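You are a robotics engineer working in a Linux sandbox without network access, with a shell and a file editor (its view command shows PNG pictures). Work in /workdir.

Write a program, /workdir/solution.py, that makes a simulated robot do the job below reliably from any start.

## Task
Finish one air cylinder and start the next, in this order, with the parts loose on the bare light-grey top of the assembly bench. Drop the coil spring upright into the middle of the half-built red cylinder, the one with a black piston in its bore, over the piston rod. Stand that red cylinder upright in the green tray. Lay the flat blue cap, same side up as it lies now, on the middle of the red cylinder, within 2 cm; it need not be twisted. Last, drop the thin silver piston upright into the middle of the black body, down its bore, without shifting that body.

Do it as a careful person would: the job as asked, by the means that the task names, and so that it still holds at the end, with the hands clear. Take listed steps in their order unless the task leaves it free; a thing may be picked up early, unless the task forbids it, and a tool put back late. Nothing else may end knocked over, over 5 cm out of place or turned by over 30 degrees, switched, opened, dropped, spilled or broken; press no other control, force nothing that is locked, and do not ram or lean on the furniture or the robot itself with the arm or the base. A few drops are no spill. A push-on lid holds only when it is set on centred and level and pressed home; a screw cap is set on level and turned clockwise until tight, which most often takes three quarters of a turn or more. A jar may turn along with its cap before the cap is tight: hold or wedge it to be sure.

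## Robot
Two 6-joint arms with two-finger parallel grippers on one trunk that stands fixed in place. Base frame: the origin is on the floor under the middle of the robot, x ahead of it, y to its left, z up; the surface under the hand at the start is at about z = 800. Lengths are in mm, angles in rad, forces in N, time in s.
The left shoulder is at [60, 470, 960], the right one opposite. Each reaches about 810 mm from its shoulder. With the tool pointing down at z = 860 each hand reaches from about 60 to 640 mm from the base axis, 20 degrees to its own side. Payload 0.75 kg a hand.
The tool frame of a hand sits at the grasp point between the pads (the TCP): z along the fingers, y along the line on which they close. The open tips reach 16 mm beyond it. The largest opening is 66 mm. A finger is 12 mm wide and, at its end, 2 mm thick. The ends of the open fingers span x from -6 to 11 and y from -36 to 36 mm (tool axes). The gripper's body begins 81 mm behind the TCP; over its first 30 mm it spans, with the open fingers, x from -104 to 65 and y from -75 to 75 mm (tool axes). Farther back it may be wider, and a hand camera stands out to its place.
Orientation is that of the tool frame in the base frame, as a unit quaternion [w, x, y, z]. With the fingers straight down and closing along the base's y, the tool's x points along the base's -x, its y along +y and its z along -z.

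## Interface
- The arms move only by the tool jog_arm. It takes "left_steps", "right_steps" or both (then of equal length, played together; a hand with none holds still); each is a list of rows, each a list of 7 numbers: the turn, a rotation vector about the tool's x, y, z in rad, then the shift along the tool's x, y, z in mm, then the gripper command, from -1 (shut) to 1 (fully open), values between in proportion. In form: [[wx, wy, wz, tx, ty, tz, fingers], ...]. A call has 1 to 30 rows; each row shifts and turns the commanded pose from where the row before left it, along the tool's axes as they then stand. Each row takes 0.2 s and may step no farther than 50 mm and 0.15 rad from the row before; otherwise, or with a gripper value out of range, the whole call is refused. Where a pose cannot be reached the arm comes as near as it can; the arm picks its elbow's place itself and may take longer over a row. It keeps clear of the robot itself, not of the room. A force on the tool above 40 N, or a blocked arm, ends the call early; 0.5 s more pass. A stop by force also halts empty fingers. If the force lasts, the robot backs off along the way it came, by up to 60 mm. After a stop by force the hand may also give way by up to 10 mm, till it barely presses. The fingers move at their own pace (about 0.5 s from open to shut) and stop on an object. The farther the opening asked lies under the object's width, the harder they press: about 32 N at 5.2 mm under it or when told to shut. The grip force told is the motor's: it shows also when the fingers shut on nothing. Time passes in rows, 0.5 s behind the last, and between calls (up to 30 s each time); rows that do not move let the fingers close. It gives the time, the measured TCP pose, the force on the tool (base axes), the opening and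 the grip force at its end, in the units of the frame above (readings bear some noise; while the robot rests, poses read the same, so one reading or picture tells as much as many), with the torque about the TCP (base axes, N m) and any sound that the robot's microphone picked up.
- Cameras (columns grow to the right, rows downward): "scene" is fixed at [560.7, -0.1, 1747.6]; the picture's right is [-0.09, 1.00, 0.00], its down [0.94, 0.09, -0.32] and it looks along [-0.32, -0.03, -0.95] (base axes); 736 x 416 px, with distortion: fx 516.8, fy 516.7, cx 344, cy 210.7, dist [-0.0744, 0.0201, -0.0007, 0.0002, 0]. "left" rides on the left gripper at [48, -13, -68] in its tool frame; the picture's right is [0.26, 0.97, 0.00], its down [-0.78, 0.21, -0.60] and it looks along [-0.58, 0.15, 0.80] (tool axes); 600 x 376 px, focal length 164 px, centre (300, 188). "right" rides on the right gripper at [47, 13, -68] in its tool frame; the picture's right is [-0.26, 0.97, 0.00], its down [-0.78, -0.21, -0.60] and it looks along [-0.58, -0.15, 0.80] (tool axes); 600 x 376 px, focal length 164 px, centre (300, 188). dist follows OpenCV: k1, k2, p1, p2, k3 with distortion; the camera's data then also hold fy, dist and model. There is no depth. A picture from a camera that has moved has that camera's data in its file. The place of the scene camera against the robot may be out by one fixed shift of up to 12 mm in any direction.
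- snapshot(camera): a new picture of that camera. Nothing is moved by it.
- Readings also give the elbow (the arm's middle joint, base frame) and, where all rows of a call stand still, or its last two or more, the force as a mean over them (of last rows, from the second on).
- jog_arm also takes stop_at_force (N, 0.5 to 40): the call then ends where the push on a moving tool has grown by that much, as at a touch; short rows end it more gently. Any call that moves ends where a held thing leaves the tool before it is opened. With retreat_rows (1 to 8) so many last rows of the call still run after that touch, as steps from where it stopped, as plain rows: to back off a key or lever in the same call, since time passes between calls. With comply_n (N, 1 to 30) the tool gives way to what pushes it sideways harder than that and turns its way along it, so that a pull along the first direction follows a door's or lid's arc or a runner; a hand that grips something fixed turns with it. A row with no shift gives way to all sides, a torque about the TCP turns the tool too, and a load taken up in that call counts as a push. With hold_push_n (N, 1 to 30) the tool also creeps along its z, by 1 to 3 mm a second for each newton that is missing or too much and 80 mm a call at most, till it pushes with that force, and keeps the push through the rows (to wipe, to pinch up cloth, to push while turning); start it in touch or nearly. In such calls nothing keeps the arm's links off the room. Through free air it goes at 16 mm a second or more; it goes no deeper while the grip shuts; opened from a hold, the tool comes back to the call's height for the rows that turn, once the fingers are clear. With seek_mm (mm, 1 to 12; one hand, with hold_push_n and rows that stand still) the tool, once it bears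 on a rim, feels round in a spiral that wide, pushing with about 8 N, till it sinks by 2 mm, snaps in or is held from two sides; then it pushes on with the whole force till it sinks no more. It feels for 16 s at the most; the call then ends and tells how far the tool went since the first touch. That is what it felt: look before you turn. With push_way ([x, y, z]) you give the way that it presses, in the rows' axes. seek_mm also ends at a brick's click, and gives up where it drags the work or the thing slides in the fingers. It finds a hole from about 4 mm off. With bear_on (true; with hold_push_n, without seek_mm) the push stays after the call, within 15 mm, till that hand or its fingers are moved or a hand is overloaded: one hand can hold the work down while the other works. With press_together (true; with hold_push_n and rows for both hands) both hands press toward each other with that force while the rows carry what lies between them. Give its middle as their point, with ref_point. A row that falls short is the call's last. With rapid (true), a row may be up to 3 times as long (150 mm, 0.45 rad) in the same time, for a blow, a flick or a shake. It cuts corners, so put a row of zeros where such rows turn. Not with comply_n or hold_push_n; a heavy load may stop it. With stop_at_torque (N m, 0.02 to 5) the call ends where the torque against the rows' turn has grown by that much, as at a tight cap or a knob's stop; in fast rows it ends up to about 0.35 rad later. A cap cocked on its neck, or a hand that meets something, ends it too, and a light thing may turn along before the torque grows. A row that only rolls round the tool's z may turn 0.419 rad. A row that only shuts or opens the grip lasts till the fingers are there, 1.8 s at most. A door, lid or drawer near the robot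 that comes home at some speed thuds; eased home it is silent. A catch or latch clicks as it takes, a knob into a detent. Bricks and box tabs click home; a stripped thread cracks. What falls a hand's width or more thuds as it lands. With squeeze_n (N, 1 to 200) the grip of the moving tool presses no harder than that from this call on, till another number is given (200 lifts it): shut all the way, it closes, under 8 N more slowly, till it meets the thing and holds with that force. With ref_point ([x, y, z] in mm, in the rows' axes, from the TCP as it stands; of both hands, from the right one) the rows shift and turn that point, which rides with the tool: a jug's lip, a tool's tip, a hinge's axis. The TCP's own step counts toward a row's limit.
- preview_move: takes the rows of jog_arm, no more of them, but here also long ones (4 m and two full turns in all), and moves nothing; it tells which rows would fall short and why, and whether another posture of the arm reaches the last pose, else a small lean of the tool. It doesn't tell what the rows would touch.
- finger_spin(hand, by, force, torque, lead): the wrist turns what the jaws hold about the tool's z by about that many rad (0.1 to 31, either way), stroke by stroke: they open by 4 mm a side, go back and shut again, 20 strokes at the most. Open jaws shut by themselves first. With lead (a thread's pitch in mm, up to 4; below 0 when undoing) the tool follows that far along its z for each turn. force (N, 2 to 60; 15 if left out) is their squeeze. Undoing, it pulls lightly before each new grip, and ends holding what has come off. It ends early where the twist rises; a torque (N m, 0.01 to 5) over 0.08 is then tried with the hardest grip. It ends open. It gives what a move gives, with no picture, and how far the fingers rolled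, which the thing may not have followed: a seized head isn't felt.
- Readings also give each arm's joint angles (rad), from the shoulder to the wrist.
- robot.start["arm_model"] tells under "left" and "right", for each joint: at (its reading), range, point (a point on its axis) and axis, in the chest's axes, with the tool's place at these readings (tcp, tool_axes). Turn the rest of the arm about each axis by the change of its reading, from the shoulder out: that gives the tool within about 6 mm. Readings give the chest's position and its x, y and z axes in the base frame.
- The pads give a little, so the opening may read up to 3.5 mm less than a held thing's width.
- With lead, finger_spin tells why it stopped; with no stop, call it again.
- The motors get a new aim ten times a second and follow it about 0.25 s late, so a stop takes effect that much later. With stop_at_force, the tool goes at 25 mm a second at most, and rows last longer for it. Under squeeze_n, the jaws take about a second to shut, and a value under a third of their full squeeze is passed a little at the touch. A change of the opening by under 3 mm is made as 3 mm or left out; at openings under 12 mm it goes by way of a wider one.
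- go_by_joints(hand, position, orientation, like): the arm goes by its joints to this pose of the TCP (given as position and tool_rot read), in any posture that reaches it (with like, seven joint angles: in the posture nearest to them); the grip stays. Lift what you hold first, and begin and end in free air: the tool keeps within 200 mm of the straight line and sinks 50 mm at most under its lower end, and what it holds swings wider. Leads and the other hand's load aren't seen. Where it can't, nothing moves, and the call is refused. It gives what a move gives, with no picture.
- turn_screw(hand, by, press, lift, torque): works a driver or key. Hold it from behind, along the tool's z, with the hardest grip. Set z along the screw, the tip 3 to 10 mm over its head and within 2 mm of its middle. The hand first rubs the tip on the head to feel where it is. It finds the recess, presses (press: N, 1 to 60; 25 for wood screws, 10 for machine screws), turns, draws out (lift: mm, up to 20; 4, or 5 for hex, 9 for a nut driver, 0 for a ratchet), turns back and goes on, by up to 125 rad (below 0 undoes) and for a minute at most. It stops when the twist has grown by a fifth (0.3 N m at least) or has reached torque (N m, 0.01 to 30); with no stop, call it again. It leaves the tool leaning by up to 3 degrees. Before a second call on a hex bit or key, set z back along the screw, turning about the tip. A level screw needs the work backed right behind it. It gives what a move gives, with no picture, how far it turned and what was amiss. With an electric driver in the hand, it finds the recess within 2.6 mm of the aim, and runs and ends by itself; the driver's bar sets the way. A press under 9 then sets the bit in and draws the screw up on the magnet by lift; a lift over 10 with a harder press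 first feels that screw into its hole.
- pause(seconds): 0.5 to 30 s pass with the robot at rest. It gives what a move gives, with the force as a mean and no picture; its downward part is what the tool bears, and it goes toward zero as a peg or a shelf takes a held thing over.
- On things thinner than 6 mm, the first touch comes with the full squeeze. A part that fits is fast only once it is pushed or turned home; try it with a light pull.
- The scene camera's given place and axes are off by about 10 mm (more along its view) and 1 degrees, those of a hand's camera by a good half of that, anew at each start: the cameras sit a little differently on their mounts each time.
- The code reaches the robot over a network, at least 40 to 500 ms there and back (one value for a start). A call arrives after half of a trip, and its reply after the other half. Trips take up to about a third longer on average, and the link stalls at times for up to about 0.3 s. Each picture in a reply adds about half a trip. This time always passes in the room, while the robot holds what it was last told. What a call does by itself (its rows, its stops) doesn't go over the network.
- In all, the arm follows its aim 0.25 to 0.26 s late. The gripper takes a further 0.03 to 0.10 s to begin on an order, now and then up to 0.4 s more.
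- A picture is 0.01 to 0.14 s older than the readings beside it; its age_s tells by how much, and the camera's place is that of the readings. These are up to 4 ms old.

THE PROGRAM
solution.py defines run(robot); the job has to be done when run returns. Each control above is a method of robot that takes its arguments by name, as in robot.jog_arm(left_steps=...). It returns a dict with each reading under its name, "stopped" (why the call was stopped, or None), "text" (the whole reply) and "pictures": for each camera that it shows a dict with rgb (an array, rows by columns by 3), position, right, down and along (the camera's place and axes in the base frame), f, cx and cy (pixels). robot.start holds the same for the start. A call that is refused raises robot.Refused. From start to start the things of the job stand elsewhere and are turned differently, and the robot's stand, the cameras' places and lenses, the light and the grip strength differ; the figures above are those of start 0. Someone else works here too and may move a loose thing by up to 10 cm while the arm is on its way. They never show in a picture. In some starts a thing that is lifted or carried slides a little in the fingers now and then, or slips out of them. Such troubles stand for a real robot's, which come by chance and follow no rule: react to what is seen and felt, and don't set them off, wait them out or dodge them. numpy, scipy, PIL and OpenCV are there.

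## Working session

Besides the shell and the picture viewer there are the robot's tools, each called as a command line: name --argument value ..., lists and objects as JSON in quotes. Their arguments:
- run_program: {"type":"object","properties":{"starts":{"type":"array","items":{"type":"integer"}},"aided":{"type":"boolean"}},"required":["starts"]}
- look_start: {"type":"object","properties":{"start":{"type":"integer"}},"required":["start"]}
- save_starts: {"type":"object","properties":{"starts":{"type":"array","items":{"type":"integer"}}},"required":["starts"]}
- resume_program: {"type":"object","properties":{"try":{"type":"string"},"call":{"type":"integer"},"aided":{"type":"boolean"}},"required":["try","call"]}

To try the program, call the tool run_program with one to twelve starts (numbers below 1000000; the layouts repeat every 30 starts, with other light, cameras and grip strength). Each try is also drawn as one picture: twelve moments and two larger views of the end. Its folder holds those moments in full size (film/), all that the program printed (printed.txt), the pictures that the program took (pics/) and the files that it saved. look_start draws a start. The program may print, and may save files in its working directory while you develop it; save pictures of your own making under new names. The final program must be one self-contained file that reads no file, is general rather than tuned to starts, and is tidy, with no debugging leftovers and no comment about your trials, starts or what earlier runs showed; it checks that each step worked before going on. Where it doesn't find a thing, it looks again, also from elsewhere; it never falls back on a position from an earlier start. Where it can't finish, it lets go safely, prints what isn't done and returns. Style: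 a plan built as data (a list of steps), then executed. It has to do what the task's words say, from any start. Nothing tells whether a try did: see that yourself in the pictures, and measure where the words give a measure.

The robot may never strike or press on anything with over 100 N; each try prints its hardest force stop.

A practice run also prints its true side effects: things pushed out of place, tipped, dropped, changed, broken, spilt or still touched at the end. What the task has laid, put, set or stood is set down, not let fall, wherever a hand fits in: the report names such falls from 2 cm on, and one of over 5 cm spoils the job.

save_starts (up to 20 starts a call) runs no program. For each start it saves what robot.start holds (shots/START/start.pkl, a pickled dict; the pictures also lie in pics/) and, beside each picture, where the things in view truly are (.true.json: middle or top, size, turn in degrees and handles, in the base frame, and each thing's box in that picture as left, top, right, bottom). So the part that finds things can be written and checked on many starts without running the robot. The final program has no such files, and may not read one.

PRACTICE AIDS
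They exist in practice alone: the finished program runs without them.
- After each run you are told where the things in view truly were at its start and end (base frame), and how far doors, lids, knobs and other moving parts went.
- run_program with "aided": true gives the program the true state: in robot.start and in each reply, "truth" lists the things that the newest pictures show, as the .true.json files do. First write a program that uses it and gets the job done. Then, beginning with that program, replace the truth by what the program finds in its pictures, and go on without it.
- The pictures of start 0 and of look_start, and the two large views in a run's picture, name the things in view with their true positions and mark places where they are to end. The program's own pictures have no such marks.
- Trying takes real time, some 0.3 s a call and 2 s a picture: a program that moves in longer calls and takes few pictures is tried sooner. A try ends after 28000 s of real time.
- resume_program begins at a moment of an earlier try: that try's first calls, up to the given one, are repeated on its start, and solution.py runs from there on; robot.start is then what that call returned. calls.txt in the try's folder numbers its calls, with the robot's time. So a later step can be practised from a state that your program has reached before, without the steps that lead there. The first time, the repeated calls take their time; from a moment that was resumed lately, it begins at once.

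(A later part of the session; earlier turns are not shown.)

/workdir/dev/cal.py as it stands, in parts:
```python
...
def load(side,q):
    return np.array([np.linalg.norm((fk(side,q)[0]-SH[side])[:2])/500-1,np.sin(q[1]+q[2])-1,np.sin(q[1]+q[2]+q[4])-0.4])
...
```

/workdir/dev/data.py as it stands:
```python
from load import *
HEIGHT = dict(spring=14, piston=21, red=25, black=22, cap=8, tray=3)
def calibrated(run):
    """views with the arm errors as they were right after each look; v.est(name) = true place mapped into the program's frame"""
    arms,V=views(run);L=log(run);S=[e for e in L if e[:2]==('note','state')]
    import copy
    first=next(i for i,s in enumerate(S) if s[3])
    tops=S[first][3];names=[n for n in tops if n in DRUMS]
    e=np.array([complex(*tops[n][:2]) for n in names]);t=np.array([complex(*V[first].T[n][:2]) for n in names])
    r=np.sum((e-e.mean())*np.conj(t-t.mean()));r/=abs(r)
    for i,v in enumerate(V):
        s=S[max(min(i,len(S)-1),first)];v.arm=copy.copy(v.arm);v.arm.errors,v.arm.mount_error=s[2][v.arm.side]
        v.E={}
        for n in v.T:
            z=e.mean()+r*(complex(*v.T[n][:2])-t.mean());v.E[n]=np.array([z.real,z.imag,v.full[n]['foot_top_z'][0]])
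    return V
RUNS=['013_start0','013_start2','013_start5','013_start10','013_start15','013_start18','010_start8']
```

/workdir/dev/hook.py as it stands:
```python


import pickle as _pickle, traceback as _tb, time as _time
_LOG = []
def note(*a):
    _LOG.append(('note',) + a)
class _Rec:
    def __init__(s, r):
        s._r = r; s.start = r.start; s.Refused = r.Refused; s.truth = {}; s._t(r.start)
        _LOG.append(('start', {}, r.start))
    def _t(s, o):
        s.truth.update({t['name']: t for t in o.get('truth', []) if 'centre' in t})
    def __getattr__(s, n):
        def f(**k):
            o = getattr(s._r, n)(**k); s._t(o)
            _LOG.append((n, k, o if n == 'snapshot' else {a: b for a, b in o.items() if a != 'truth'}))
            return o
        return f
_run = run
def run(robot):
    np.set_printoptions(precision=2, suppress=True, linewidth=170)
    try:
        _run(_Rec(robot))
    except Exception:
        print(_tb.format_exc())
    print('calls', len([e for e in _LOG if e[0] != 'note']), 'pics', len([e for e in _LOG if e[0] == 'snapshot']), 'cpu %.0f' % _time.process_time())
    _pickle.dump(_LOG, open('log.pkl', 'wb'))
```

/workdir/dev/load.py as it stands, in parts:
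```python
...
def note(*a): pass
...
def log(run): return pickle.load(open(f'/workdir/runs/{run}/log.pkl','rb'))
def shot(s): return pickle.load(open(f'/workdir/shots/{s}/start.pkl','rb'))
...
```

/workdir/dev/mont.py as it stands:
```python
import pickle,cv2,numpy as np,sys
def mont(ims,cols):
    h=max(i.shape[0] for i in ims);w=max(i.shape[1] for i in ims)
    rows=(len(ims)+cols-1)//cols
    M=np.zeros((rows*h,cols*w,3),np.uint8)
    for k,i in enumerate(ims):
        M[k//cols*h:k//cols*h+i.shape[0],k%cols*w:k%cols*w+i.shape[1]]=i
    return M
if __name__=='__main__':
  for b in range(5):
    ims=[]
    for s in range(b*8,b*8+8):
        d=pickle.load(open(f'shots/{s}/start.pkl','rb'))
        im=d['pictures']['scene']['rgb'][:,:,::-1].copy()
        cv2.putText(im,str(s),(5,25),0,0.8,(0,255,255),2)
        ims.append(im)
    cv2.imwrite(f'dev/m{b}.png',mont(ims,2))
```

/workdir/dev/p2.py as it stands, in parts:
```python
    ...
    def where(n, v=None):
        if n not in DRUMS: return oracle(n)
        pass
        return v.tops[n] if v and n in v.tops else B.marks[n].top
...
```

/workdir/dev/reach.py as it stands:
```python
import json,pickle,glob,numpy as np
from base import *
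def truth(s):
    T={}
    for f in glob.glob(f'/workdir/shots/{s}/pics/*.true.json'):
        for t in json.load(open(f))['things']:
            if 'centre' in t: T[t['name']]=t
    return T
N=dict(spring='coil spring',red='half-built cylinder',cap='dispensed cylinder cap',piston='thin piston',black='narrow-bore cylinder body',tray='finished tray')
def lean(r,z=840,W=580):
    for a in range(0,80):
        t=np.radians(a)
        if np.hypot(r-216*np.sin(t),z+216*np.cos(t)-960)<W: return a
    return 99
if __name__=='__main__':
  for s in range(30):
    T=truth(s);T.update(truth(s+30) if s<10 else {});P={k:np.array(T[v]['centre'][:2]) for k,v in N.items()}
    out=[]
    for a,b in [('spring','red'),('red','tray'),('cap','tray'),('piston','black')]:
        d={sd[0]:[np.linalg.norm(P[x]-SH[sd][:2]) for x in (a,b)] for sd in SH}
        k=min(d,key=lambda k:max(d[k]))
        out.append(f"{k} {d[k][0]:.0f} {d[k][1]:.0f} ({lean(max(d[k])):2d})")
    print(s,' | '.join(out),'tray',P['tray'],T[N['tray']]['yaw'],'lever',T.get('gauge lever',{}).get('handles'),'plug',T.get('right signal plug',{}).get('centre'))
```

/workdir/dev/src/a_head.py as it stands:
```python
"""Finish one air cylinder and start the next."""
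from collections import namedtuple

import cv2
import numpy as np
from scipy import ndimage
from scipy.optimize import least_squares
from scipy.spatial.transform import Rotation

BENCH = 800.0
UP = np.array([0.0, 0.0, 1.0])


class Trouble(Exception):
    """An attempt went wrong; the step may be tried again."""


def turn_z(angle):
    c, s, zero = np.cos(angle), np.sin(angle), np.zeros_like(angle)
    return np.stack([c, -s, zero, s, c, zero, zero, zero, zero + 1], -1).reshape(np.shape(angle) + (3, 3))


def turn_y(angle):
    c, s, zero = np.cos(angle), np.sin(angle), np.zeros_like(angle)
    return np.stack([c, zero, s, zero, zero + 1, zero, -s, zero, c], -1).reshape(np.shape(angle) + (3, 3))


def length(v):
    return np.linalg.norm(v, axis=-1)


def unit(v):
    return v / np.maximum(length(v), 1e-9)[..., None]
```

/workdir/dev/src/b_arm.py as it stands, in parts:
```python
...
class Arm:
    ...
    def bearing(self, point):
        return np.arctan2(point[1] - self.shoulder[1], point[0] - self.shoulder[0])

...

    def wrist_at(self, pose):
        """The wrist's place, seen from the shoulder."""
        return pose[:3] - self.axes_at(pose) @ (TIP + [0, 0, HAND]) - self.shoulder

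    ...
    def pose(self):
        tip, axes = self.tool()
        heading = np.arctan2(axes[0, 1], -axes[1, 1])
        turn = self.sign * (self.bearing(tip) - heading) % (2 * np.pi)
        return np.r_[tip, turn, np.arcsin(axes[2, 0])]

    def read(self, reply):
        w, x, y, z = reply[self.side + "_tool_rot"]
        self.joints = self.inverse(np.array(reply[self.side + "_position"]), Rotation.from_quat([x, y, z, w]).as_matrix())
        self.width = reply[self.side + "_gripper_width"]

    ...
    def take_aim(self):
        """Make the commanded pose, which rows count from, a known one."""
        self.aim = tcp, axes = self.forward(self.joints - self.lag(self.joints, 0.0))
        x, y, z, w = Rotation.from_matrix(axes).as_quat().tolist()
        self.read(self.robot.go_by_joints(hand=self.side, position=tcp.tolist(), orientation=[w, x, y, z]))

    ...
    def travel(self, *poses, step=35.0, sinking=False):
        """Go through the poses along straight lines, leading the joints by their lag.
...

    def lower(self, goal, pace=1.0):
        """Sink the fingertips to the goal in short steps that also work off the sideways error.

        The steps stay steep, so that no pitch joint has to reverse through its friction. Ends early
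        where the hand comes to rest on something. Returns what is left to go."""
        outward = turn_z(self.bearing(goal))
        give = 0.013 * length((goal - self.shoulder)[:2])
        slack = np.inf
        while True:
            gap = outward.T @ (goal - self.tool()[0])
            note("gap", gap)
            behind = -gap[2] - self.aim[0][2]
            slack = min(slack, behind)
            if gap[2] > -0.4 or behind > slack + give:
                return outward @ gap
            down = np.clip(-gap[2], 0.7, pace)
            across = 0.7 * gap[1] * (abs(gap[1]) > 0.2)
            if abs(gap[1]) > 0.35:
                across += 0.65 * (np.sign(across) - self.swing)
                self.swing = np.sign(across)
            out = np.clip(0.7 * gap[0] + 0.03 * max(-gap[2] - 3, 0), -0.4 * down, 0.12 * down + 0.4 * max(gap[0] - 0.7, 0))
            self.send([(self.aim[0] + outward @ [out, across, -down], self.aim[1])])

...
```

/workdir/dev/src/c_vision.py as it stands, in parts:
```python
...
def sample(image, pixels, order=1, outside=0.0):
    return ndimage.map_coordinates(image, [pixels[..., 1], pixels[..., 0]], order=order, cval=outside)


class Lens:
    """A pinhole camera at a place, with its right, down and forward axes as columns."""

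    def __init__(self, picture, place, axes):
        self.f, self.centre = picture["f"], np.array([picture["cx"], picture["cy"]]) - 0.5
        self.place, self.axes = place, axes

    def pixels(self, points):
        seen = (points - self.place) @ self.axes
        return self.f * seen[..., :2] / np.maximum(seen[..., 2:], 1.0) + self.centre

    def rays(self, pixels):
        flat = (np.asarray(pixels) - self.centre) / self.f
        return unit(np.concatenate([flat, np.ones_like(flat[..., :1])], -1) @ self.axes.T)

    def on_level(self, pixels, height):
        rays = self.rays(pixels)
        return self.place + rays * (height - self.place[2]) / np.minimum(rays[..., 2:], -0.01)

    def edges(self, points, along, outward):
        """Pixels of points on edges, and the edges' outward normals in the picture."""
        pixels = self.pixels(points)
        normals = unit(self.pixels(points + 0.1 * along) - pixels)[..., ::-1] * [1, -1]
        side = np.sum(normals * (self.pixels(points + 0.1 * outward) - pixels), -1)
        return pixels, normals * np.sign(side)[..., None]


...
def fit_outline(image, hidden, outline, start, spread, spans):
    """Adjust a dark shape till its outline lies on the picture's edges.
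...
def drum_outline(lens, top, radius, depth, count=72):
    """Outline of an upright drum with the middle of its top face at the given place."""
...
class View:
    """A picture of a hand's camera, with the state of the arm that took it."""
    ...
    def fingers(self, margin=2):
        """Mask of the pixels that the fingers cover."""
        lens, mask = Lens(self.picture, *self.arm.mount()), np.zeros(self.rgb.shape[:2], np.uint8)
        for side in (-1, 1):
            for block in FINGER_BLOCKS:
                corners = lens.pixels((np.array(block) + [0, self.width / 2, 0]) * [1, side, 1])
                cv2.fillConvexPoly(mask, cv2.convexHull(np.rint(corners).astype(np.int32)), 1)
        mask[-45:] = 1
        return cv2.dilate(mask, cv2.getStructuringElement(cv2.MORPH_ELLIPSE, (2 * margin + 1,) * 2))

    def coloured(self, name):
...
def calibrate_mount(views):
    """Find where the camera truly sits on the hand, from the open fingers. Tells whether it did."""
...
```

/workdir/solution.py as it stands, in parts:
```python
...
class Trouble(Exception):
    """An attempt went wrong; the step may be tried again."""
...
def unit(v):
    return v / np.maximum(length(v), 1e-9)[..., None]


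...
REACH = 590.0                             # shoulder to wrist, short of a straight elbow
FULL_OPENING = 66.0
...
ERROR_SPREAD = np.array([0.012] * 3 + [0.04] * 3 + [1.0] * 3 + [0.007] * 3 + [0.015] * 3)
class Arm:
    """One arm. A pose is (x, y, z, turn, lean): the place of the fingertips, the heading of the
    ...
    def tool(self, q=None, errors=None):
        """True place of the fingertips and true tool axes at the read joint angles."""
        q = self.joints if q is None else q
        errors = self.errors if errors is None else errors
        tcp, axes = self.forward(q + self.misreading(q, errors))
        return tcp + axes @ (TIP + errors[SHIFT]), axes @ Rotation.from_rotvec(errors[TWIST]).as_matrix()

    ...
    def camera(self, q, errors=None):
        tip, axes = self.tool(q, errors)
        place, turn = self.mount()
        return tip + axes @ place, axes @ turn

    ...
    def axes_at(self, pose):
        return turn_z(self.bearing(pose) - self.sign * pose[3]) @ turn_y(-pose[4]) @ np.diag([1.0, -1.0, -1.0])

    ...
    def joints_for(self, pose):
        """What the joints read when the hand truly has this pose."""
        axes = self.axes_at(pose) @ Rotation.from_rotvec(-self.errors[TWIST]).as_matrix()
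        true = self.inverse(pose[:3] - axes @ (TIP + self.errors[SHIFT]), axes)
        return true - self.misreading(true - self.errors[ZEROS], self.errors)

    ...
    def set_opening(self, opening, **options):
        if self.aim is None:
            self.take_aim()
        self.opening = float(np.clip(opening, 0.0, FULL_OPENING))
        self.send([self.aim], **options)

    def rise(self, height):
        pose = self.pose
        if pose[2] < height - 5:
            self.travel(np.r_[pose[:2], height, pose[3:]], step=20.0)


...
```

```bash
cd /workdir/dev; mkdir -p old; cp -r src old/src1
python - <<'EOF'
import re
p='src/a_head.py';s=open(p).read()
s=s.replace('''BENCH = 800.0
''','''# sink: how far the part's foot goes below the target's top; play: how far off it may be before that.
Step = namedtuple("Step", "words part target sink play")
PLAN = [
    Step("drop the coil spring into the red cylinder", "spring", "red", sink=5.0, play=1.0),
    Step("stand the red cylinder in the green tray", "red", "tray", sink=2.0, play=5.0),
    Step("lay the blue cap on the red cylinder", "cap", "red", sink=3.0, play=1.5),
    Step("drop the thin piston into the black body", "piston", "black", sink=8.0, play=0.6),
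]

# width: what the fingers read on it; depth: how far below its top they end; opening: before they shut.
Part = namedtuple("Part", "height radius width depth opening", defaults=(None,) * 3)
PARTS = {
    "spring": Part(14.0, 7.5, width=13.9, depth=5.0, opening=28.0),
    "piston": Part(21.0, 8.0, width=6.4, depth=7.0, opening=26.0),
    "red": Part(25.0, 20.0, width=39.0, depth=11.0, opening=54.0),
    "cap": Part(8.0, 20.0, width=38.6, depth=4.5, opening=54.0),
    "black": Part(22.0, 20.0),
}
TRAY_SIZE, TRAY_FLOOR, TRAY_HEIGHT = np.array([215.0, 84.0]), 3.0, 14.0
BENCH = 800.0
''')
open(p,'w').write(s)
p='src/b_arm.py';s=open(p).read()
s=s.replace('''    def wrist_at(self, pose):''','''    def backed_off(self, pose, up, back):
        """The pose, raised and drawn back against the hand's heading."""
        heading = turn_z(self.bearing(pose) - self.sign * pose[3])[:, 0]
        return np.r_[pose[:3] + up * UP - back * heading, pose[3:]]

    def wrist_at(self, pose):''')
s=s.replace('''    def lower(self, goal''','''    def come_down(self, pose):
        """Arrive at a pose from a little above it, ready to go on sinking."""
        outward = np.r_[turn_z(self.bearing(pose))[:, 0], 0, 0]
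        self.take_aim()
        self.travel(pose + 2 * outward + [0, 0, 10, 0, 0], pose + 0.5 * outward, sinking=True)

    def lower(self, goal''')
open(p,'w').write(s)
EOF
cat > src/d_find.py <<'EOF'
# ---------------------------------------------------------------- finding the bench, the tray and the round parts

Drum = namedtuple("Drum", "depth channel")     # depth of its widest part; the colour channel in which it is dark
DRUMS = {"red": Drum(25.0, 1), "black": Drum(22.0, 1), "cap": Drum(3.0, 0)}


def fit_drum(view, name, top, hidden, spread):
    """Fit a round part near the given place: its top, the share in view, the share that matches."""
    lens, drum = view.lens(), DRUMS[name]

    def outline(place):
        return drum_outline(lens, place, PARTS[name].radius, drum.depth)

    top, visible, matched = fit_outline(view.rgb[..., drum.channel] ** 2.2, hidden, outline, top, [spread] * 3, (6, 3, 1.5, 1.5))
    pixels, normals = outline(top)
    free = sample(hidden, pixels, 0, 1) == 0
    inside = sample(view.coloured(name), pixels - 2.5 * normals, 0)[free].sum()
    amid_red = sample(view.coloured("red"), pixels + 2.5 * normals, 0)[free].sum() if name == "black" else 0
    return top, visible, matched if inside - amid_red > 0.65 * free.sum() else 0.0


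def find_drums(view, name, floor=BENCH):
    """Tops of all things in the picture that have this part's colour, shape and size."""
    lens, hidden, part, depth = view.lens(), view.fingers(), PARTS[name], DRUMS[name].depth
    mask = cv2.morphologyEx((view.coloured(name) & (hidden == 0)).astype(np.uint8), cv2.MORPH_CLOSE, np.ones((3, 3)))
    found = []
    for contour in cv2.findContours(mask, cv2.RETR_EXTERNAL, cv2.CHAIN_APPROX_SIMPLE)[0]:
        blob = cv2.moments(cv2.convexHull(contour))
        if blob["m00"] < 80:
            continue
        top = lens.on_level([blob["m10"] / blob["m00"], blob["m01"] / blob["m00"]], floor + part.height - depth / 2) + UP * depth / 2
        area = cv2.contourArea(drum_outline(lens, top, part.radius, depth)[0].astype(np.float32))
        if length(top - lens.place) > 600 or not 0.55 * area < blob["m00"] < 1.7 * area:
            continue
        fitted, visible, matched = fit_drum(view, name, top, hidden, 100.0)
        if visible > 0.65 and matched > 0.8 and length(fitted - top) < 0.22 * length(top - lens.place):
            found.append(fitted)
    return found


def top_view(view, image, hidden, xs, ys, height):
    """The image as seen from above on a level plane; NaN where the picture does not show it."""
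    pixels = view.lens().pixels(np.stack(np.meshgrid(xs, ys, [height], indexing="ij"), -1)[:, :, 0])
    return np.where(sample(hidden, pixels, 0, 1) == 0, sample(image.astype(np.float32), pixels), np.nan)


def find_bench_edge(view, axis, way):
    """Where the plain top ends, going along an axis from the middle of the robot's workplace."""
    middle = np.array([420.0, 0.0])
    lines = [middle[k] + (way * np.arange(0, 620, 2.0) if k == axis else np.arange(-100, 101, 4.0)) for k in (0, 1)]
    hidden = view.fingers(4) | grown(view.coloured("red") | view.coloured("cap") | view.coloured("tray"), 6)
    strip = np.moveaxis(top_view(view, np.log(view.rgb[..., 0] + 0.02), hidden, *lines, BENCH), axis, 0)
    change = np.ma.masked_invalid(strip[4:] - strip[:-4])
    profile = np.where(change.count(1) >= 20, np.ma.median(change, 1).filled(0), np.nan)
    steps = np.flatnonzero(np.abs(profile) > 0.07)
    if len(steps) and steps[0] >= 20 and np.isfinite(profile[steps[0] - 20:steps[0]]).all():
        return lines[axis][steps[0] + 4]
    return None


def beyond_tray(offsets, heading):
    """How far points lie outside a tray's outline (below 0: inside), by their offsets from its middle."""
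    return np.max(np.abs(offsets[..., :2] @ turn_z(heading)[:2, :2]) - TRAY_SIZE / 2, -1)


def fit_tray(views, low, high, headings):
    """The tray that best fits the green, with its middle in a box: middle, heading, share in view, share that matches."""
    cell, border = 3.0, 44
    xs, ys = (np.arange(low[k] - cell * border, high[k] + cell * (border + 0.5), cell) for k in (0, 1))
    votes = np.zeros((len(xs), len(ys)))
    for view in views:
        hidden = view.fingers(4) | grown(view.coloured("red") | view.coloured("cap"), 6)
        near = np.hypot(*np.meshgrid(xs - view.lens().place[0], ys - view.lens().place[1], indexing="ij")) < 420
        votes += near * np.nan_to_num(top_view(view, 2.0 * view.coloured("tray") - 1, hidden, xs, ys, BENCH + TRAY_HEIGHT / 2))
    votes = np.clip(votes, -1, 1)
    offsets = cell * np.stack(np.mgrid[-border:border + 1, -border:border + 1], -1)
    middles = np.stack(np.meshgrid(xs, ys, indexing="ij"), -1)[border:-border, border:-border]
    fits = []
    for heading in headings:
        beyond = beyond_tray(offsets, heading)
        pattern = np.clip(-beyond / 8, -1, 1) * (beyond < 16)
        pattern /= np.abs(pattern).sum()
        scores = cv2.filter2D(votes, -1, pattern)[border:-border, border:-border] - 1e-5 * length(middles - (low + high) / 2)
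        i, j = np.unravel_index(scores.argmax(), scores.shape)
        fits.append((scores[i, j], heading, i, j, np.abs(votes[i:i + len(pattern), j:j + len(pattern)] * pattern).sum()))
    score, heading, i, j, visible = max(fits)
    return np.r_[middles[i, j], BENCH + TRAY_FLOOR], heading, visible, score / max(visible, 1e-6)


EOF
cat > src/d_small.py <<'EOF'
# ---------------------------------------------------------------- finding the spring and the piston

SMALL = ("spring", "piston")
ROUND = np.linspace(0, 2 * np.pi, 160)


def slopes(image, blur):
    return np.array(np.gradient(cv2.GaussianBlur(image, (0, 0), blur)))


def draw_small(lens, name, foot, axis):
    """What a small part may look like: its pixels, and layers whose weighted sum gives the picture's slopes there."""
    frame = Rotation.align_vectors([axis], [UP])[0].as_matrix()

    def ring(radius, height, angles=ROUND):
        return lens.pixels(foot + (radius * turn_z(angles)[..., 0] + np.outer(height + 0 * angles, UP)) @ frame.T)

    outer = np.r_[ring(11, 0), ring(10.5 if name == "spring" else 7, PARTS[name].height)]
    corner = np.floor(outer.min(0)).astype(int) - 4
    size = np.ceil(outer.max(0)).astype(int) + 5 - corner
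    scale = lens.f / ((foot - lens.place) @ lens.axes[:, 2])

    def paint(pixels, line=0.0):
        canvas = np.zeros(4 * size[::-1], np.uint8)
        points = np.rint((pixels - corner) * 64 + 24).astype(np.int32)
        if line:
            cv2.polylines(canvas, [points], False, 255, max(round(4 * scale * line), 1), shift=4)
        else:
            cv2.fillConvexPoly(canvas, cv2.convexHull(points), 255, shift=4)
        return cv2.resize(canvas, size.tolist(), interpolation=cv2.INTER_AREA) / 255

    layers, faces, uncovered = [], [], 1.0
    if name == "spring":
        layers = [paint(ring(6.75, 14 * ROUND / ROUND[-1], 6 * ROUND + phase), line=1.1) for phase in (0, 2.1, 4.2)]
    else:
        rod_end, rod_root, head, sole = ring(3.3, 20.5), ring(3.3, 3), ring(7.7, 3), ring(7.7, 0)
        for outline in (rod_end, np.r_[rod_end, rod_root], head, np.r_[head, sole]):
            faces.append(np.clip(paint(outline) + uncovered - 1, 0, 1))
            uncovered = uncovered - faces[-1]
    shadow = cv2.GaussianBlur(paint(ring(8, 0)), (0, 0), 3.5 * scale) * uncovered
    ramps = np.meshgrid(np.linspace(-1, 1, size[0]), np.linspace(-1, 1, size[1]))
    layers += [face * ramp for face in faces + [shadow] for ramp in (1, *ramps)]
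    window = paint(outer) > 0
    return corner + np.argwhere(window)[:, ::-1], np.array([slopes(layer, 0.9)[:, window].ravel() for layer in layers]).T


def fit_small(view, name, foot, hidden, span, axis=UP):
    """Look for a small part within so many pixels of a place: its foot, and the share of the pattern there that it explains."""
    lens, images = view.lens(), slopes(np.log(view.rgb.mean(2) + 0.3), 0.8)
    for span in (span, 2):
        pixels, basis = draw_small(lens, name, foot, axis)
        shifts = np.stack(np.meshgrid(*[np.arange(-span, span + 1)] * 2), -1)
        pixels = shifts.reshape(-1, 1, 2) + pixels
        free = np.tile(1.0 - sample(hidden, pixels, 0, 1), 2)
        values = np.hstack([sample(image, pixels, 0) for image in images]) * free
        count = basis.shape[1]
        gram = (free @ (basis[:, :, None] * basis[:, None]).reshape(len(basis), -1)).reshape(-1, count, count)
        sums = values @ basis
        explained = np.sum(np.linalg.solve(gram + 0.003 * np.eye(count), sums[..., None])[..., 0] * sums, 1)
        scores = (explained / (np.sum(values ** 2, 1) + len(basis) * 0.004 ** 2) * (free.mean(1) > 0.3)).reshape(shifts.shape[:2])
        row, column = np.array(np.unravel_index(scores[1:-1, 1:-1].argmax(), (2 * span - 1,) * 2)) + 1
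        before, at, after = np.array([scores[row, column - 1:column + 2], scores[row - 1:row + 2, column]]).T
        shift = shifts[row, column] + np.clip(0.5 * (before - after) / (before - 2 * at + after - 1e-9), -1, 1)
        middle = foot + axis * PARTS[name].height / 2
        foot = foot + lens.on_level(lens.pixels(middle) + shift, middle[2]) - middle
    return foot, at[0]


def large_things(view):
    """Mask of the fingers and of whatever is coloured, or dark and larger than the small parts."""
    dark = cv2.morphologyEx(view.coloured("black").astype(np.uint8), cv2.MORPH_OPEN, np.ones((19, 19)))
    return grown(view.coloured("red") | view.coloured("cap") | view.coloured("tray") | dark, 4) | view.fingers(3)


def find_small(view):
    """All small things that stand alone on plain ground, as (top of it as each part, how well each part fits)."""
    lens, hidden = view.lens(), large_things(view)
    down, across = slopes(np.log(view.rgb.mean(2) + 0.3), 1.0) * (hidden == 0)
    a, b, c = (cv2.GaussianBlur(product, (0, 0), 3.5) for product in (across * across, across * down, down * down))
    busy = np.sqrt(np.maximum((a + c) / 2 - np.hypot((a - c) / 2, b), 0))
    peaks = np.argwhere((busy == ndimage.maximum_filter(busy, 19)) & (hidden == 0) & (busy > 0.011))[:, ::-1]
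    found = []
    for peak, place in zip(peaks, lens.on_level(peaks, BENCH + 6)):
        around = lens.pixels(place + 32 * turn_z(ROUND[::6])[..., 0])
        free = sample(hidden, around, 0, 1) == 0
        if length(place - lens.place) < 370 and free.mean() > 0.4 and busy[peak[1], peak[0]] > 6 * np.median(sample(busy, around)[free]):
            fits = {name: fit_small(view, name, place - 6 * UP, hidden, 9) for name in SMALL}
            if max(score for _, score in fits.values()) > 0.5:
                found.append(fits)
    return found


def shows_in_bore(view, name, top):
    """Whether the spring or the piston shines, all round and centred, in the dark bore of a body with that top."""
    lens = view.lens()
    level, shine, gap = (-3.0, 6.6, 9.3) if name == "spring" else (1.5, 1.5, 6.5)
    light, dark = (sample(view.rgb[..., 1], lens.pixels(top + level * UP + radius * turn_z(ROUND)[..., 0])) for radius in (shine, gap))
    note("bore", name, np.percentile(light - dark, [10, 25, 50]) * 255)
    return np.percentile(light - dark, 30) > (0.015 if name == "spring" else 0.05)


EOF
python - <<'EOF'
p='/workdir/dev/src/c_vision.py';s=open(p).read()
s=s.replace('''class Lens:''','''def grown(mask, margin):
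    return cv2.dilate(mask.astype(np.uint8), cv2.getStructuringElement(cv2.MORPH_ELLIPSE, (2 * margin + 1,) * 2))


class Lens:''')
s=s.replace("        return cv2.dilate(mask, cv2.getStructuringElement(cv2.MORPH_ELLIPSE, (2 * margin + 1,) * 2))\n","        return grown(mask, margin)\n")
open(p,'w').write(s)
EOF
cat > c1.py <<'EOF'
from load import *
import json
R={k:[] for k in ('tray','red','cap')}
for s in range(40):
    st=shot(s)
    for c in ('left','right','scene'):
        T=json.load(open(glob.glob(f'/workdir/shots/{s}/pics/*{c}.true.json')[0]))['things'];rgb=cv2.blur(st['pictures'][c]['rgb'].astype(np.float32)/255,(3,3))
        for k in R:
          for t in T:
            if t['name']==N[k] and 'box' in t and 'centre' in t:
                l,tp,r,b=np.clip(t['box'],0,999);p=rgb[tp:b,l:r].reshape(-1,3)
                p=p[{'tray':(p[:,1]>1.25*p[:,0])&(p[:,1]>0.97*p[:,2])&(p[:,1]>.2),'red':(p[:,0]>1.3*p[:,1])&(p[:,0]>.2),'cap':(p[:,2]>1.7*p[:,0])&(p[:,2]>.3)}[k]]
                if len(p)>(800 if k=='tray' else 60): R[k].append(np.median(p,0))
for k,(a,b,c) in dict(tray=(1,0,2),red=(0,1,2),cap=(2,0,1)).items():
    x=np.array(R[k]);print(k,len(x),[np.percentile(y,[0,5,50,100]) for y in (x[:,a]/x[:,b],x[:,a]/x[:,c],x[:,a])])
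EOF
python c1.py
```

```text
tray 106 [array([1.3 , 1.37, 1.45, 1.65]), array([1.07, 1.11, 1.17, 1.3 ]), array([0.29, 0.31, 0.39, 0.55])]
red 78 [array([1.94, 2.56, 3.24, 3.99]), array([1.77, 2.22, 2.72, 3.38]), array([0.35, 0.38, 0.49, 0.72])]
cap 105 [array([ 3.48,  4.08,  9.44, 17.47]), array([2.04, 2.22, 2.52, 2.86]), array([0.54, 0.57, 0.69, 0.9 ])]
```

```bash
cd /workdir/dev; sed -i 's/return (g > 1.2 \* r) \& (g > 1.08 \* b) \& (g > 0.12)/return (g * g > 1.3 * r * b) \& (g > 1.15 * r) \& (g > 0.95 * b) \& (g > 0.12)/' src/c_vision.py; grep -n "g \* g" src/c_vision.py
cat > src/e_world.py <<'EOF'
# ---------------------------------------------------------------- what is known of the bench

RIGHT_END = -620.0        # the bench goes on to the right; it is searched this far


class Mark:
    """A thing for as long as it stays put: the middle of its top (of the tray: of its floor)."""

    def __init__(self, name, top, heading=0.0):
        self.name, self.top, self.heading = name, np.array(top, float), heading


Sighting = namedtuple("Sighting", "arm joints mark seen")     # seen: the top in the camera's frame


def calibrate(arms, sightings):
    """Adjust the arms' errors and the marks till all sightings of each mark agree."""
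    marks = list(dict.fromkeys(s.mark for s in sightings))
    size = len(ERROR_SPREAD) + len(PARTS)
    tops = np.array([mark.top for mark in marks])
    groups = []
    for arm in arms:
        own = [s for s in sightings if s.arm is arm]
        if own:
            groups.append((arm, np.array([s.joints for s in own]), np.array([s.seen for s in own]), [marks.index(s.mark) for s in own],
                           [list(PARTS).index(s.mark.name) for s in own], np.array([s.mark.name in DRUMS for s in own])))

    def unpack(values):
        return values[:size * len(groups)].reshape(-1, size), np.c_[values[size * len(groups):].reshape(-1, 2), np.zeros(len(marks))]

    def misfit(values):
        scaled, moves = unpack(values)
        rows = [scaled.ravel()]
        for own, (arm, joints, seen, index, kind, ranged) in zip(scaled, groups):
            errors, size_errors = own[:-len(PARTS)] * ERROR_SPREAD, own[-len(PARTS):]
            place, axes = arm.camera(joints, errors)
            gap = np.einsum("nij,ni->nj", axes, (tops + moves)[index] - place) - seen
            far = length(seen) / 100
            along = np.sum(gap * unit(seen), 1)
            across = (gap - along[:, None] * unit(seen)) / (np.where(ranged, 0.25, 0.35) * far)[:, None]
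            both = np.c_[across, ranged * (along / (0.8 * far ** 2) + size_errors[kind])]
            rows.append((both / (1 + length(both)[:, None] ** 2 / 9) ** 0.3).ravel())
        return np.concatenate(rows)

    start = [np.r_[group[0].errors / ERROR_SPREAD, np.zeros(len(PARTS))] for group in groups] + [np.zeros(2 * len(marks))]
    scaled, moves = unpack(least_squares(misfit, np.concatenate(start), method="lm", ftol=1e-4).x)
    for own, group in zip(scaled, groups):
        group[0].errors = own[:-len(PARTS)] * ERROR_SPREAD
    for mark, move in zip(marks, moves):
        mark.top += move


class Bench:
    """The bench's outline and the things on it, kept up to date from the pictures."""

    def __init__(self, arms):
        self.arms = arms
        self.near, self.far, self.left = 300.0, 520.0, 200.0      # cautious, until they are measured
        self.marks, self.sightings = {}, []

    def measure_outline(self, views):
        for edge, axis, way in (("near", 0, -1), ("far", 0, 1), ("left", 1, 1)):
            found = [place for view in views if (place := find_bench_edge(view, axis, way)) is not None]
            if found:
                setattr(self, edge, np.median(found))
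        note("outline", self.near, self.far, self.left)

    def bears(self, point):
        return self.near + 5 < point[0] < self.far + 20 and RIGHT_END < point[1] < self.left - 12

    def grid(self, margin, cell):
        xs, ys = np.arange(self.near + margin, self.far - margin, cell), np.arange(RIGHT_END + margin, self.left - margin, cell)
        return np.stack(np.meshgrid(xs, ys, BENCH), -1).reshape(-1, 3)

    def floor_at(self, point):
        tray = self.marks.get("tray")
        return BENCH + TRAY_FLOOR * bool(tray and beyond_tray(point - tray.top, tray.heading) < 0)

    def add_sighting(self, view, mark, top):
        lens = view.lens()
        self.sightings.append(Sighting(view.arm, view.joints, mark, (top - lens.place) @ lens.axes))

    def track(self, view, mark):
        """Where the picture shows a thing's top, if it is still about at its mark."""
        lens, name = view.lens(), mark.name
        far = length(mark.top - lens.place)
        if far > 400 or (mark.top - lens.place) @ lens.axes[:, 2] < 0.4 * far:
            return None
        if name == "tray":
            top, heading, visible, matched = fit_tray([view], mark.top[:2] - 21, mark.top[:2] + 21, mark.heading + np.arange(-3, 4) * 0.04)
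            note("seen", name, top - mark.top, visible, matched)
            if visible > 0.3 and matched > 0.8:
                mark.top, mark.heading = top, heading
                return top
        elif name in SMALL:
            height = PARTS[name].height * UP
            foot, score = fit_small(view, name, mark.top - height, large_things(view), 13)
            spring = score if name == "spring" else fit_small(view, "spring", foot, large_things(view), 3)[1]
            note("seen", name, foot + height - mark.top, score, spring)
            if score > 0.5 and score >= spring:
                self.add_sighting(view, mark, foot + height)
                return foot + height
        else:
            for start in [mark.top] + find_drums(view, name, mark.top[2] - PARTS[name].height):
                top, visible, matched = fit_drum(view, name, start, view.fingers(), 30.0)
                if visible > 0.3 and matched > 0.8 and length(top - mark.top) < 6 + 0.04 * far:
                    note("seen", name, top - mark.top, visible, matched)
                    if visible > 0.75:
                        self.add_sighting(view, mark, top)
                    return top
        return None

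    def look(self, arm, wanted=None):
        """Take a picture; view.tops tells where it shows the round parts and the wanted thing."""
        view = View(arm, arm.robot.snapshot(camera=arm.side)["pictures"][arm.side])
        tops = {name: self.track(view, mark) for name, mark in self.marks.items() if name in DRUMS or name == wanted}
        pixels = {name: view.lens().pixels(top) for name, top in tops.items() if top is not None}
        if pixels and self.sightings:
            calibrate(self.arms, self.sightings)
        view.tops = {name: view.lens().on_level(pixel, self.marks[name].top[2]) for name, pixel in pixels.items()}
        note("state", {a.side: (a.errors.copy(), a.mount_error.copy()) for a in self.arms}, {n: m.top.copy() for n, m in self.marks.items()}, view.tops)
        return view

    def candidates(self, view, name):
        """Tops of what may be this part in a picture, each with a vote for or against it."""
        if name in DRUMS:
            return [(top, 100 / length(top - view.lens().place)) for top in find_drums(view, name) if self.bears(top)]
        found = []
        for fits in find_small(view):
            foot, lead = fits[name][0], fits["piston"][1] - fits["spring"][1] - 0.04
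            if self.bears(foot) and all(length((foot - mark.top)[:2]) > 26 for mark in self.marks.values() if mark.name in DRUMS):
                found.append((foot + PARTS[name].height * UP, lead if name == "piston" else -lead))
        return found

    def locate(self, name, views):
        """Mark a thing where most of the pictures show it. Tells whether they do."""
        if name == "tray":
            low, high = np.array([self.near + 20, RIGHT_END]), np.array([self.far + 10, self.left])
            top, heading, visible, matched = fit_tray(views, low, high, np.arange(0, np.pi, 0.05))
            note("locate", name, top, visible, matched)
            if visible > 0.6 and matched > 0.7:
                self.marks[name] = Mark(name, top, heading)
            return name in self.marks
        hits = [(view, top, vote) for view in views for top, vote in self.candidates(view, name)]
        groups = [[hit for hit in hits if length(hit[1] - top) < (45 if name in DRUMS else 15)] for _, top, _ in hits]
        votes = [sum(vote for _, _, vote in group) for group in groups]
        note("locate", name, [(np.round(h[1]), round(v, 2)) for h, v in zip(hits, votes)])
        if max(votes, default=0) <= 0:
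            return False
        group = groups[np.argmax(votes)]
        middle = np.median([top for _, top, _ in group], 0)
        self.marks[name] = Mark(name, [middle[0], middle[1], self.floor_at(middle) + PARTS[name].height])
        for view, top in {view: top for view, top, _ in group}.items():
            self.add_sighting(view, self.marks[name], top)
        calibrate(self.arms, self.sightings)
        return True


EOF
cat > src/f_plan.py <<'EOF'
# ---------------------------------------------------------------- choosing how the hand stands

LEANS, TURNS = np.arange(0.15, 0.81, 0.05), np.arange(0.2, 3.4, 0.1)
STANDOFF = 35.0, 45.0     # how far up and back the hand first looks at a thing
WORST_STRAIN = 14.0


def hand_points(opening):
    """Outermost points of the fingers and the gripper's body, seen from the fingertips."""
    half = opening / 2
    points = [(x, half + y, z) for y, z, xs in ((2, 0, (-5, 5)), (6, -10, (-8, 7)), (10, -20, (-12, 9)), (19, -40, (-18, 14))) for x in xs]
    points += [(-106, 25, -97), (-70, 25, -97), (-30, 75, -97), (30, 75, -97), (65, 30, -84), (80, 30, -115)]
    return np.array([np.multiply(point, [1, side, 1]) for point in points for side in (-1, 1)])


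def room(bench, arm, pose, opening, ignored=()):
    """The least distance between the hand at a pose and what stands on and around the bench."""
    points = pose[:3] + hand_points(opening) @ arm.axes_at(pose).T
    x, y, z = points.T
    obstacles = [(x - 198, 850), (length((points - arm.shoulder)[:, :2]) - 85, 1200),      # the robot's platform and shoulder
                 (bench.far - x, 832), (bench.far + 60 - x, 960), (bench.left + 70 - y, 1000),
                 (60 - length(points - pose[:3]), BENCH)]
    for name, mark in bench.marks.items():
        if name == "tray":
            obstacles.append((np.abs(beyond_tray(points - mark.top, mark.heading) + 2) - 3, BENCH + TRAY_HEIGHT - 3))
        elif name not in ignored:
            obstacles.append((length((points - mark.top)[:, :2]) - PARTS[name].radius, mark.top[2]))
    return min(np.maximum(beside, z - top).min() for beside, top in obstacles)


def strain(bench, arm, pose, opening, ignored=()):
    """How ill a pose suits the arm, its camera and the room around the hand."""
    reach = length(arm.wrist_at(pose + [0, 0, 20, 0, 0]))
    if reach > REACH:
        return np.inf
    q = arm.joints_for(pose)
    if q[1] > 1.2 or q[2] > 3.0 or q[4] > 2.1 or abs(q[5]) > 2.95:
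        return np.inf
    gap = min(room(bench, arm, place, opening, ignored) for place in (pose, arm.backed_off(pose, *STANDOFF)))
    return 8 * (pose[4] - 0.33) ** 2 + 0.4 * abs(pose[3] - 0.35) + (max(reach - 550, 0) / 20) ** 2 + (max(8 - gap, 0) / 4) ** 2


def best_turn(bench, arm, tips, lean, opening, ignored):
    """The least strain with the fingertips at a place, and the turn that has it."""
    return min((strain(bench, arm, np.r_[tips, turn, lean], opening, ignored), turn) for turn in TURNS)


def free_spot(bench):
    """A clear place on the bench that both arms reach well."""
    spots = bench.grid(45, 15)
    cost = np.max([length(spots - arm.shoulder) for arm in bench.arms], 0)
    for name, mark in bench.marks.items():
        gap = beyond_tray(spots - mark.top, mark.heading) if name == "tray" else length((spots - mark.top)[:, :2]) - PARTS[name].radius
        cost += 10 * np.maximum(60 - gap, 0)
    return spots[cost.argmin()]


# Where a part is set down: so far from the top of the thing that it goes on; on the bare bench, at that place.
Seat = namedtuple("Seat", "strain on offset turn")


def best_seat(bench, arm, step, lean, direct=True):
    """The best place for the step's part: on its target, or else on the bench for another go."""
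    part, places = PARTS[step.part], [(6.0, None, free_spot(bench))]
    if direct:
        along = turn_z(bench.marks[step.target].heading)[:, 0]
        places += [(abs(shift) / 50, step.target, shift * along) for shift in ((0, -25, 25, -50, 50) if step.target == "tray" else (0,))]
    seats = []
    for extra, on, offset in places:
        tips = (bench.marks[on].top if on else 0) + offset + (part.height - part.depth) * UP
        cost, turn = best_turn(bench, arm, tips, lean, part.width + 10, (step.part, on))
        seats.append(Seat(cost + extra, on, offset, turn))
    return min(seats, key=lambda seat: seat.strain)


def best_grip(bench, step):
    """The arm, turn and lean with which to take the step's part; the lean is kept till it is set down."""
    part, ways = PARTS[step.part], []
    tips = bench.marks[step.part].top - part.depth * UP
    for arm in bench.arms:
        for lean in LEANS:
            cost, turn = best_turn(bench, arm, tips, lean, part.opening, (step.part,))
            if cost < WORST_STRAIN:
                ways.append((cost + best_seat(bench, arm, step, lean).strain, arm, turn, lean))
    if not ways:
        raise Trouble(f"no hand gets at the {step.part} part")
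    note("grip", min(ways, key=lambda way: way[0])[0])
    return min(ways, key=lambda way: way[0])[1:]


EOF
cat > src/g_job.py <<'EOF'
# ---------------------------------------------------------------- doing the job

HIGH = 1040.0             # fingertips at this height pass over all that stands around the bench
LOOKOUT = 925.0           # their height for a wide view
CLEAR = BENCH + 41.0      # what hangs lowest passes over the parts at this height
ATTEMPTS = 8

Load = namedtuple("Load", "name foot axis lean")      # a held part; its foot and axis in the tool's frame


class Job:
    def __init__(self, robot):
        self.arms = [Arm(robot, side) for side in ("left", "right")]
        self.bench = Bench(self.arms)
        self.arm = None           # the arm that is over the bench
        self.load = None

    def park(self, arm):
        arm.rise(HIGH + 20)
        arm.travel((260, -420 * arm.sign, HIGH + 20, 0.6, 0.2))

    def safe_height(self):
        return CLEAR + (PARTS[self.load.name].height - PARTS[self.load.name].depth if self.load else 5.0)

    def go(self, arm, pose):
        """Move an arm to a pose, over all that is on the bench; the other arm makes room first."""
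        if arm is not self.arm:
            if self.arm:
                self.park(self.arm)
            self.arm = arm
            arm.travel(np.r_[pose[:2], HIGH, pose[3:]])
        arm.rise(self.safe_height())
        arm.travel(np.r_[pose[:2], max(pose[2], self.safe_height()), pose[3:]], step=25.0 if self.load else 35.0)

    def look_from(self, arm, pose, wanted=None):
        self.go(arm, np.array(pose, float))
        return self.bench.look(arm, wanted)

    def survey(self):
        """Measure the bench, calibrate both arms and their cameras, and find the things."""
        bench, (left, right) = self.bench, self.arms
        for arm in self.arms:
            self.park(arm)
        note("survey")
        views = [self.look_from(left, pose) for pose in ((300, 130, HIGH, 0.9, 0.3), (420, 130, HIGH, 0.6, 0.45))]
        bench.measure_outline(views)
        front, back, ys = bench.near + 50, bench.far - 160, np.linspace(bench.left - 120, -340, 4)
        for arm, (outer, inner) in ((left, ys[:2]), (right, ys[:1:-1])):
            for pose in ((front, outer, LOOKOUT, 0.9, 0.4), (back, outer, LOOKOUT, 0.6, 0.65),
                         (back, inner, LOOKOUT, 0.5, 0.6), (front, inner, LOOKOUT, 1.7, 0.45)):
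                views.append(self.look_from(arm, pose))
            if not calibrate_mount([view for view in views if view.arm is arm]):
                raise Trouble(f"the {arm.side} camera does not show its fingers")
        for _ in range(2):
            bench.marks, bench.sightings = {}, []
            bench.measure_outline(views)
            for name in DRUMS:
                bench.locate(name, views)
        for name in ("tray", *SMALL):
            bench.locate(name, views)

    def lookouts(self):
        """Poses from which the bench can be searched; a held part stays low and upright."""
        height, lean = (self.safe_height(), self.load.lean) if self.load else (LOOKOUT - 25, 0.45)
        return [(arm, pose) for arm in ([self.arm] if self.load else self.arms) for spot in self.bench.grid(20, 60) for turn in (0.3, 1.2, 2.1)
                if strain(self.bench, arm, pose := np.r_[spot[:2], height, turn, lean], arm.opening) < 3]

    def find(self, name, view=None):
        """Find a thing anew: in the given picture, or else by looking over the bench, from its last place outward."""
        bench, views = self.bench, [view] if view else []
        last = bench.marks.pop(name, None)
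        if views and bench.locate(name, views):
            return
        note("search")
        cells, lookouts, shown = bench.grid(10, 20), self.lookouts(), []
        chance = 1 / (1 + (length(cells - last.top) / 110) ** 4) if last else np.ones(len(cells))
        for arm, pose in lookouts:
            place, axes = arm.camera(arm.joints_for(pose))
            right, down, along = ((cells - place) @ axes).T
            inside = (np.abs(right) < 1.4 * along) & (-0.95 * along < down) & (down < -0.3 * along) & (length(cells - place) < 300)
            shown.append(inside * (1.0 if arm is self.arm else 0.5))
        for _ in range(12 * bool(lookouts)):
            best = np.argmax(shown @ chance)
            views.append(self.look_from(*lookouts[best]))
            if bench.locate(name, views[-3:]):
                return
            chance, shown[best] = np.where(shown[best], 0.15, 1.0) * chance, np.zeros(len(cells))
        raise Trouble(f"the {name} part is nowhere to be seen")

    def see(self, name):
        """The top of a thing, from a new picture."""
        view = self.bench.look(self.arm, name)
        if name not in view.tops:
            self.find(name, view)
            raise Trouble(f"the {name} part was not at its place")
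        return view.tops[name]

    def grip(self, name, foot, lean):
        """Shut the fingers on a part that stands upright with its foot at that place."""
        self.arm.set_opening(0)
        tip, axes = self.arm.tool()
        self.load = Load(name, (foot - tip) @ axes * [1, 0, 1], UP @ axes, lean)
        note("load", tuple(self.load))
        self.check_load()

    def check_load(self):
        name = self.load.name
        if abs(self.arm.width - PARTS[name].width) > 2.5:
            self.load = None
            self.arm.set_opening(PARTS[name].opening)
            raise Trouble(f"the {name} part is not in the fingers")

    def pick(self, step):
        name, part = step.part, PARTS[step.part]
        arm, turn, lean = best_grip(self.bench, step)
        note("pick", name, arm.side, turn, lean)
        note(name + "0")
        arm.opening = part.opening
        self.go(arm, arm.backed_off(np.r_[self.bench.marks[name].top, turn, lean], *STANDOFF))
        top = self.see(name)
        self.go(arm, np.r_[top + 25 * UP, turn, lean])
        arm.come_down(np.r_[top + 15 * UP, turn, lean])
        note(name + "2")
        arm.lower(self.see(name) + 5 * UP, pace=2.0)
        note(name + "3")
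        top = self.see(name)
        arm.lower(top - part.depth * UP, pace=1.5)
        self.bench.marks[name] = Mark(name, top)
        self.grip(name, top - part.height * UP, lean)
        del self.bench.marks[name]
        note(name + "4"); self.bench.look(arm)
        arm.rise(self.safe_height())
        note(name + "5"); self.bench.look(arm)
        self.check_load()

    def set_down(self, step, seat):
        """Carry the load to its seat, line it up, lower it and let go. Returns where the seat was seen."""
        arm, load = self.arm, self.load
        play, sink = (step.play, step.sink) if seat.on else (8.0, 2.0)

        def pose(height):
            stance = np.r_[base + seat.offset + height * UP, seat.turn, load.lean]
            return stance - np.r_[arm.axes_at(stance) @ load.foot, 0, 0]

        def tips(height):
            return base + seat.offset + height * UP - arm.tool()[1] @ load.foot

        base = self.bench.marks[seat.on].top if seat.on else np.zeros(3)
        note("seat", tuple(seat))
        self.go(arm, arm.backed_off(pose(-20), *STANDOFF))
        note(load.name + "6")
        base = self.see(seat.on) if seat.on else base
        self.go(arm, pose(22))
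        for _ in range(5):
            self.check_load()
            arm.come_down(pose(15))
            for height in (9, 3):
                arm.lower(tips(height), pace=1.0 if play < 3 else 2.0)
                note(load.name + ("7" if height == 9 else "8"))
                base = self.bench.look(arm).tops.get(seat.on, base)
            note("gate", tips(3) - arm.tool()[0])
            if length((tips(3) - arm.tool()[0])[:2]) < play:
                break
            play += 0.1
        else:
            raise Trouble(f"the {load.name} part does not line up")
        gap = arm.lower(tips(-sink))
        note("end", gap)
        note(load.name + "9"); self.bench.look(arm)
        self.check_load()
        arm.set_opening(arm.width + 9)
        self.load = None
        arm.travel(pose(30), step=12.0)
        arm.set_opening(FULL_OPENING)
        return base + seat.offset

    def verify(self, step, place):
        """Check from above that the part has ended where it should."""
        bench, name = self.bench, step.part
        note(name + "A")
        if name in SMALL:
            bench.marks[step.target] = Mark(step.target, place)
            view = bench.look(self.arm)
            return step.target in view.tops and shows_in_bore(view, name, view.tops[step.target])
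        bench.marks[name] = Mark(name, place + (PARTS[name].height - 2 * (step.target in DRUMS)) * UP)
        top = bench.look(self.arm).tops.get(name)
        return top is not None and length((top - place)[:2]) < 10

    def attempt(self, step):
        """Take the step's part toward its target. Tells whether it has arrived."""
        for name in (step.target,) if self.load else (step.target, step.part):
            if name not in self.bench.marks:
                self.find(name)
        if not self.load:
            self.pick(step)
        seat = best_seat(self.bench, self.arm, step, self.load.lean)
        place = self.set_down(step, seat)
        if not seat.on:
            self.bench.marks[step.part] = Mark(step.part, place + PARTS[step.part].height * UP)
            return False
        if not self.verify(step, place):
            raise Trouble(f"the {step.part} part does not sit as it should")
        return True

    def carry_out(self, step):
        for _ in range(ATTEMPTS):
            try:
                if self.load:
                    self.check_load()
                if self.attempt(step):
                    return
            except Trouble as trouble:
                print(f"Trying again to {step.words}: {trouble}.")
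        raise Trouble("too many attempts")


def run(robot):
    job = Job(robot)
    job.survey()
    for step in PLAN:
        job.carry_out(step)
    job.park(job.arm)
EOF
cat > b.sh <<'EOF'
#!/bin/bash
cd /workdir/dev; cat src/*.py hook.py > ../solution.py; python -c "import ast;ast.parse(open('/workdir/solution.py').read())"
EOF
chmod +x b.sh; ./b.sh
cat > t7.py <<'EOF'
from data import *
import time
for run in sys.argv[1:] or RUNS:
    t=time.time();arms,V=views(run);V=[v for v in V if v.tag=='survey'];B=Bench(list(arms.values()));B.measure_outline(V[:2]);o=[B.near,B.far,B.left]
    for a in arms.values(): calibrate_mount([v for v in V if v.arm is a])
    for _ in range(2):
        B.marks,B.sightings={},[];B.measure_outline(V)
        for n in DRUMS: B.locate(n,V)
    for n in ('tray',*SMALL): B.locate(n,V)
    t1=time.time()
    print(run,np.array(o),np.array([B.near,B.far,B.left]),' '.join(f'{n}:{np.round((m.top-V[-1].T[n])[:2])}' for n,m in B.marks.items()),'%.0f'%((np.degrees(B.marks['tray'].heading)-V[-1].full['tray']['yaw']+90)%180-90) if 'tray' in B.marks else None)
    for st in PLAN:
        if st.target in B.marks:
            a,tu,le=best_grip(B,st);s=best_seat(B,a,st,le);print('  ',st.part,a.side[0],'%.1f %.2f'%(tu,le),'-> %.1f %s %.0f %.1f'%(s.strain,s.on,length(s.offset),s.turn),end=';')
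    print(' t %.0f %.0f'%(t1-t,time.time()-t1))
EOF
python t7.py
```

```text
131:            return (g * g > 1.3 * r * b) & (g > 1.15 * r) & (g > 0.95 * b) & (g > 0.12)
013_start0 [244. 582. 402.] [237. 571. 401.] red:[-2. -2.] black:[-2. -2.] cap:[-2. -2.] tray:[-2. -6.] spring:[-2. -2.] piston:[-1. -1.] -1
   spring l 0.3 0.35 -> 0.0 red 0 0.3;   red r 0.2 0.55 -> 0.4 tray 0 0.3;   cap l 0.3 0.35 -> 0.0 red 0 0.3;   piston l 0.3 0.35 -> 0.0 black 0 0.3; t 7 3
013_start2 [221. 558. 351.] [242. 572. 352.] red:[-1.  0.] black:[ 0. -0.] cap:[-1. -0.] spring:[-0. -1.] piston:[1. 1.] None
   spring r 0.3 0.35 -> 0.0 red 0 0.3;   cap r 0.3 0.35 -> 0.0 red 0 0.3;   piston r 0.3 0.45 -> 0.1 black 0 0.3; t 6 2
013_start5 [239. 574. 370.] [236. 566. 402.] red:[-5. -3.] black:[-5. -3.] cap:[-5. -2.] tray:[-4. -2.] spring:[-5. -3.] piston:[-15. 246.] -0
   spring l 0.3 0.35 -> 0.0 red 0 0.3;   red r 0.3 0.35 -> 0.0 tray 0 0.3;   cap r 0.3 0.35 -> 0.0 red 0 0.3;   piston l 2.1 0.35 -> 0.0 black 0 0.3; t 6 4
013_start10 [232. 576. 410.] [248. 576. 406.] red:[8. 4.] black:[7. 4.] cap:[9. 4.] tray:[14.  6.] spring:[8. 3.] piston:[7. 4.] -0
   spring r 0.3 0.35 -> 0.0 red 0 0.3;   red r 0.3 0.35 -> 0.0 tray 0 0.4;   cap r 0.3 0.35 -> 0.0 red 0 0.3;   piston l 0.3 0.35 -> 0.0 black 0 0.3; t 6 3
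013_start15 [224. 544. 350.] [244. 574. 354.] red:[2. 0.] black:[1. 1.] cap:[ 2. -0.] spring:[ 3. -0.] piston:[2. 0.] None
   spring r 0.3 0.35 -> 0.0 red 0 0.3;   cap r 0.3 0.35 -> 0.0 red 0 0.3;   piston r 0.3 0.70 -> 1.6 black 0 0.2; t 5 2
013_start18 [287. 612. 413.] [290. 618. 402.] red:[-2. -1.] black:[-2. -1.] cap:[-1. -1.] tray:[-1. -2.] spring:[-2. -1.] piston:[-1. -1.] -0
   spring l 0.3 0.35 -> 0.0 red 0 0.3;   red r 0.2 0.75 -> 1.4 tray 0 0.3;   cap l 0.3 0.35 -> 0.0 red 0 0.3;   piston l 0.3 0.35 -> 0.0 black 0 0.3; t 5 2
010_start8 [234. 592. 186.] [234. 582. 208.] red:[-5.  4.] black:[-7.  3.] cap:[-5.  2.] tray:[-3.  1.] spring:[-6.  3.] piston:[-7.  3.] 1
   spring r 0.3 0.40 -> 0.1 red 0 0.3;   red r 0.3 0.35 -> 0.0 tray 0 0.3;   cap r 0.3 0.35 -> 0.0 red 0 0.3;   piston l 0.3 0.35 -> 0.0 black 0 0.3; t 6 4
```

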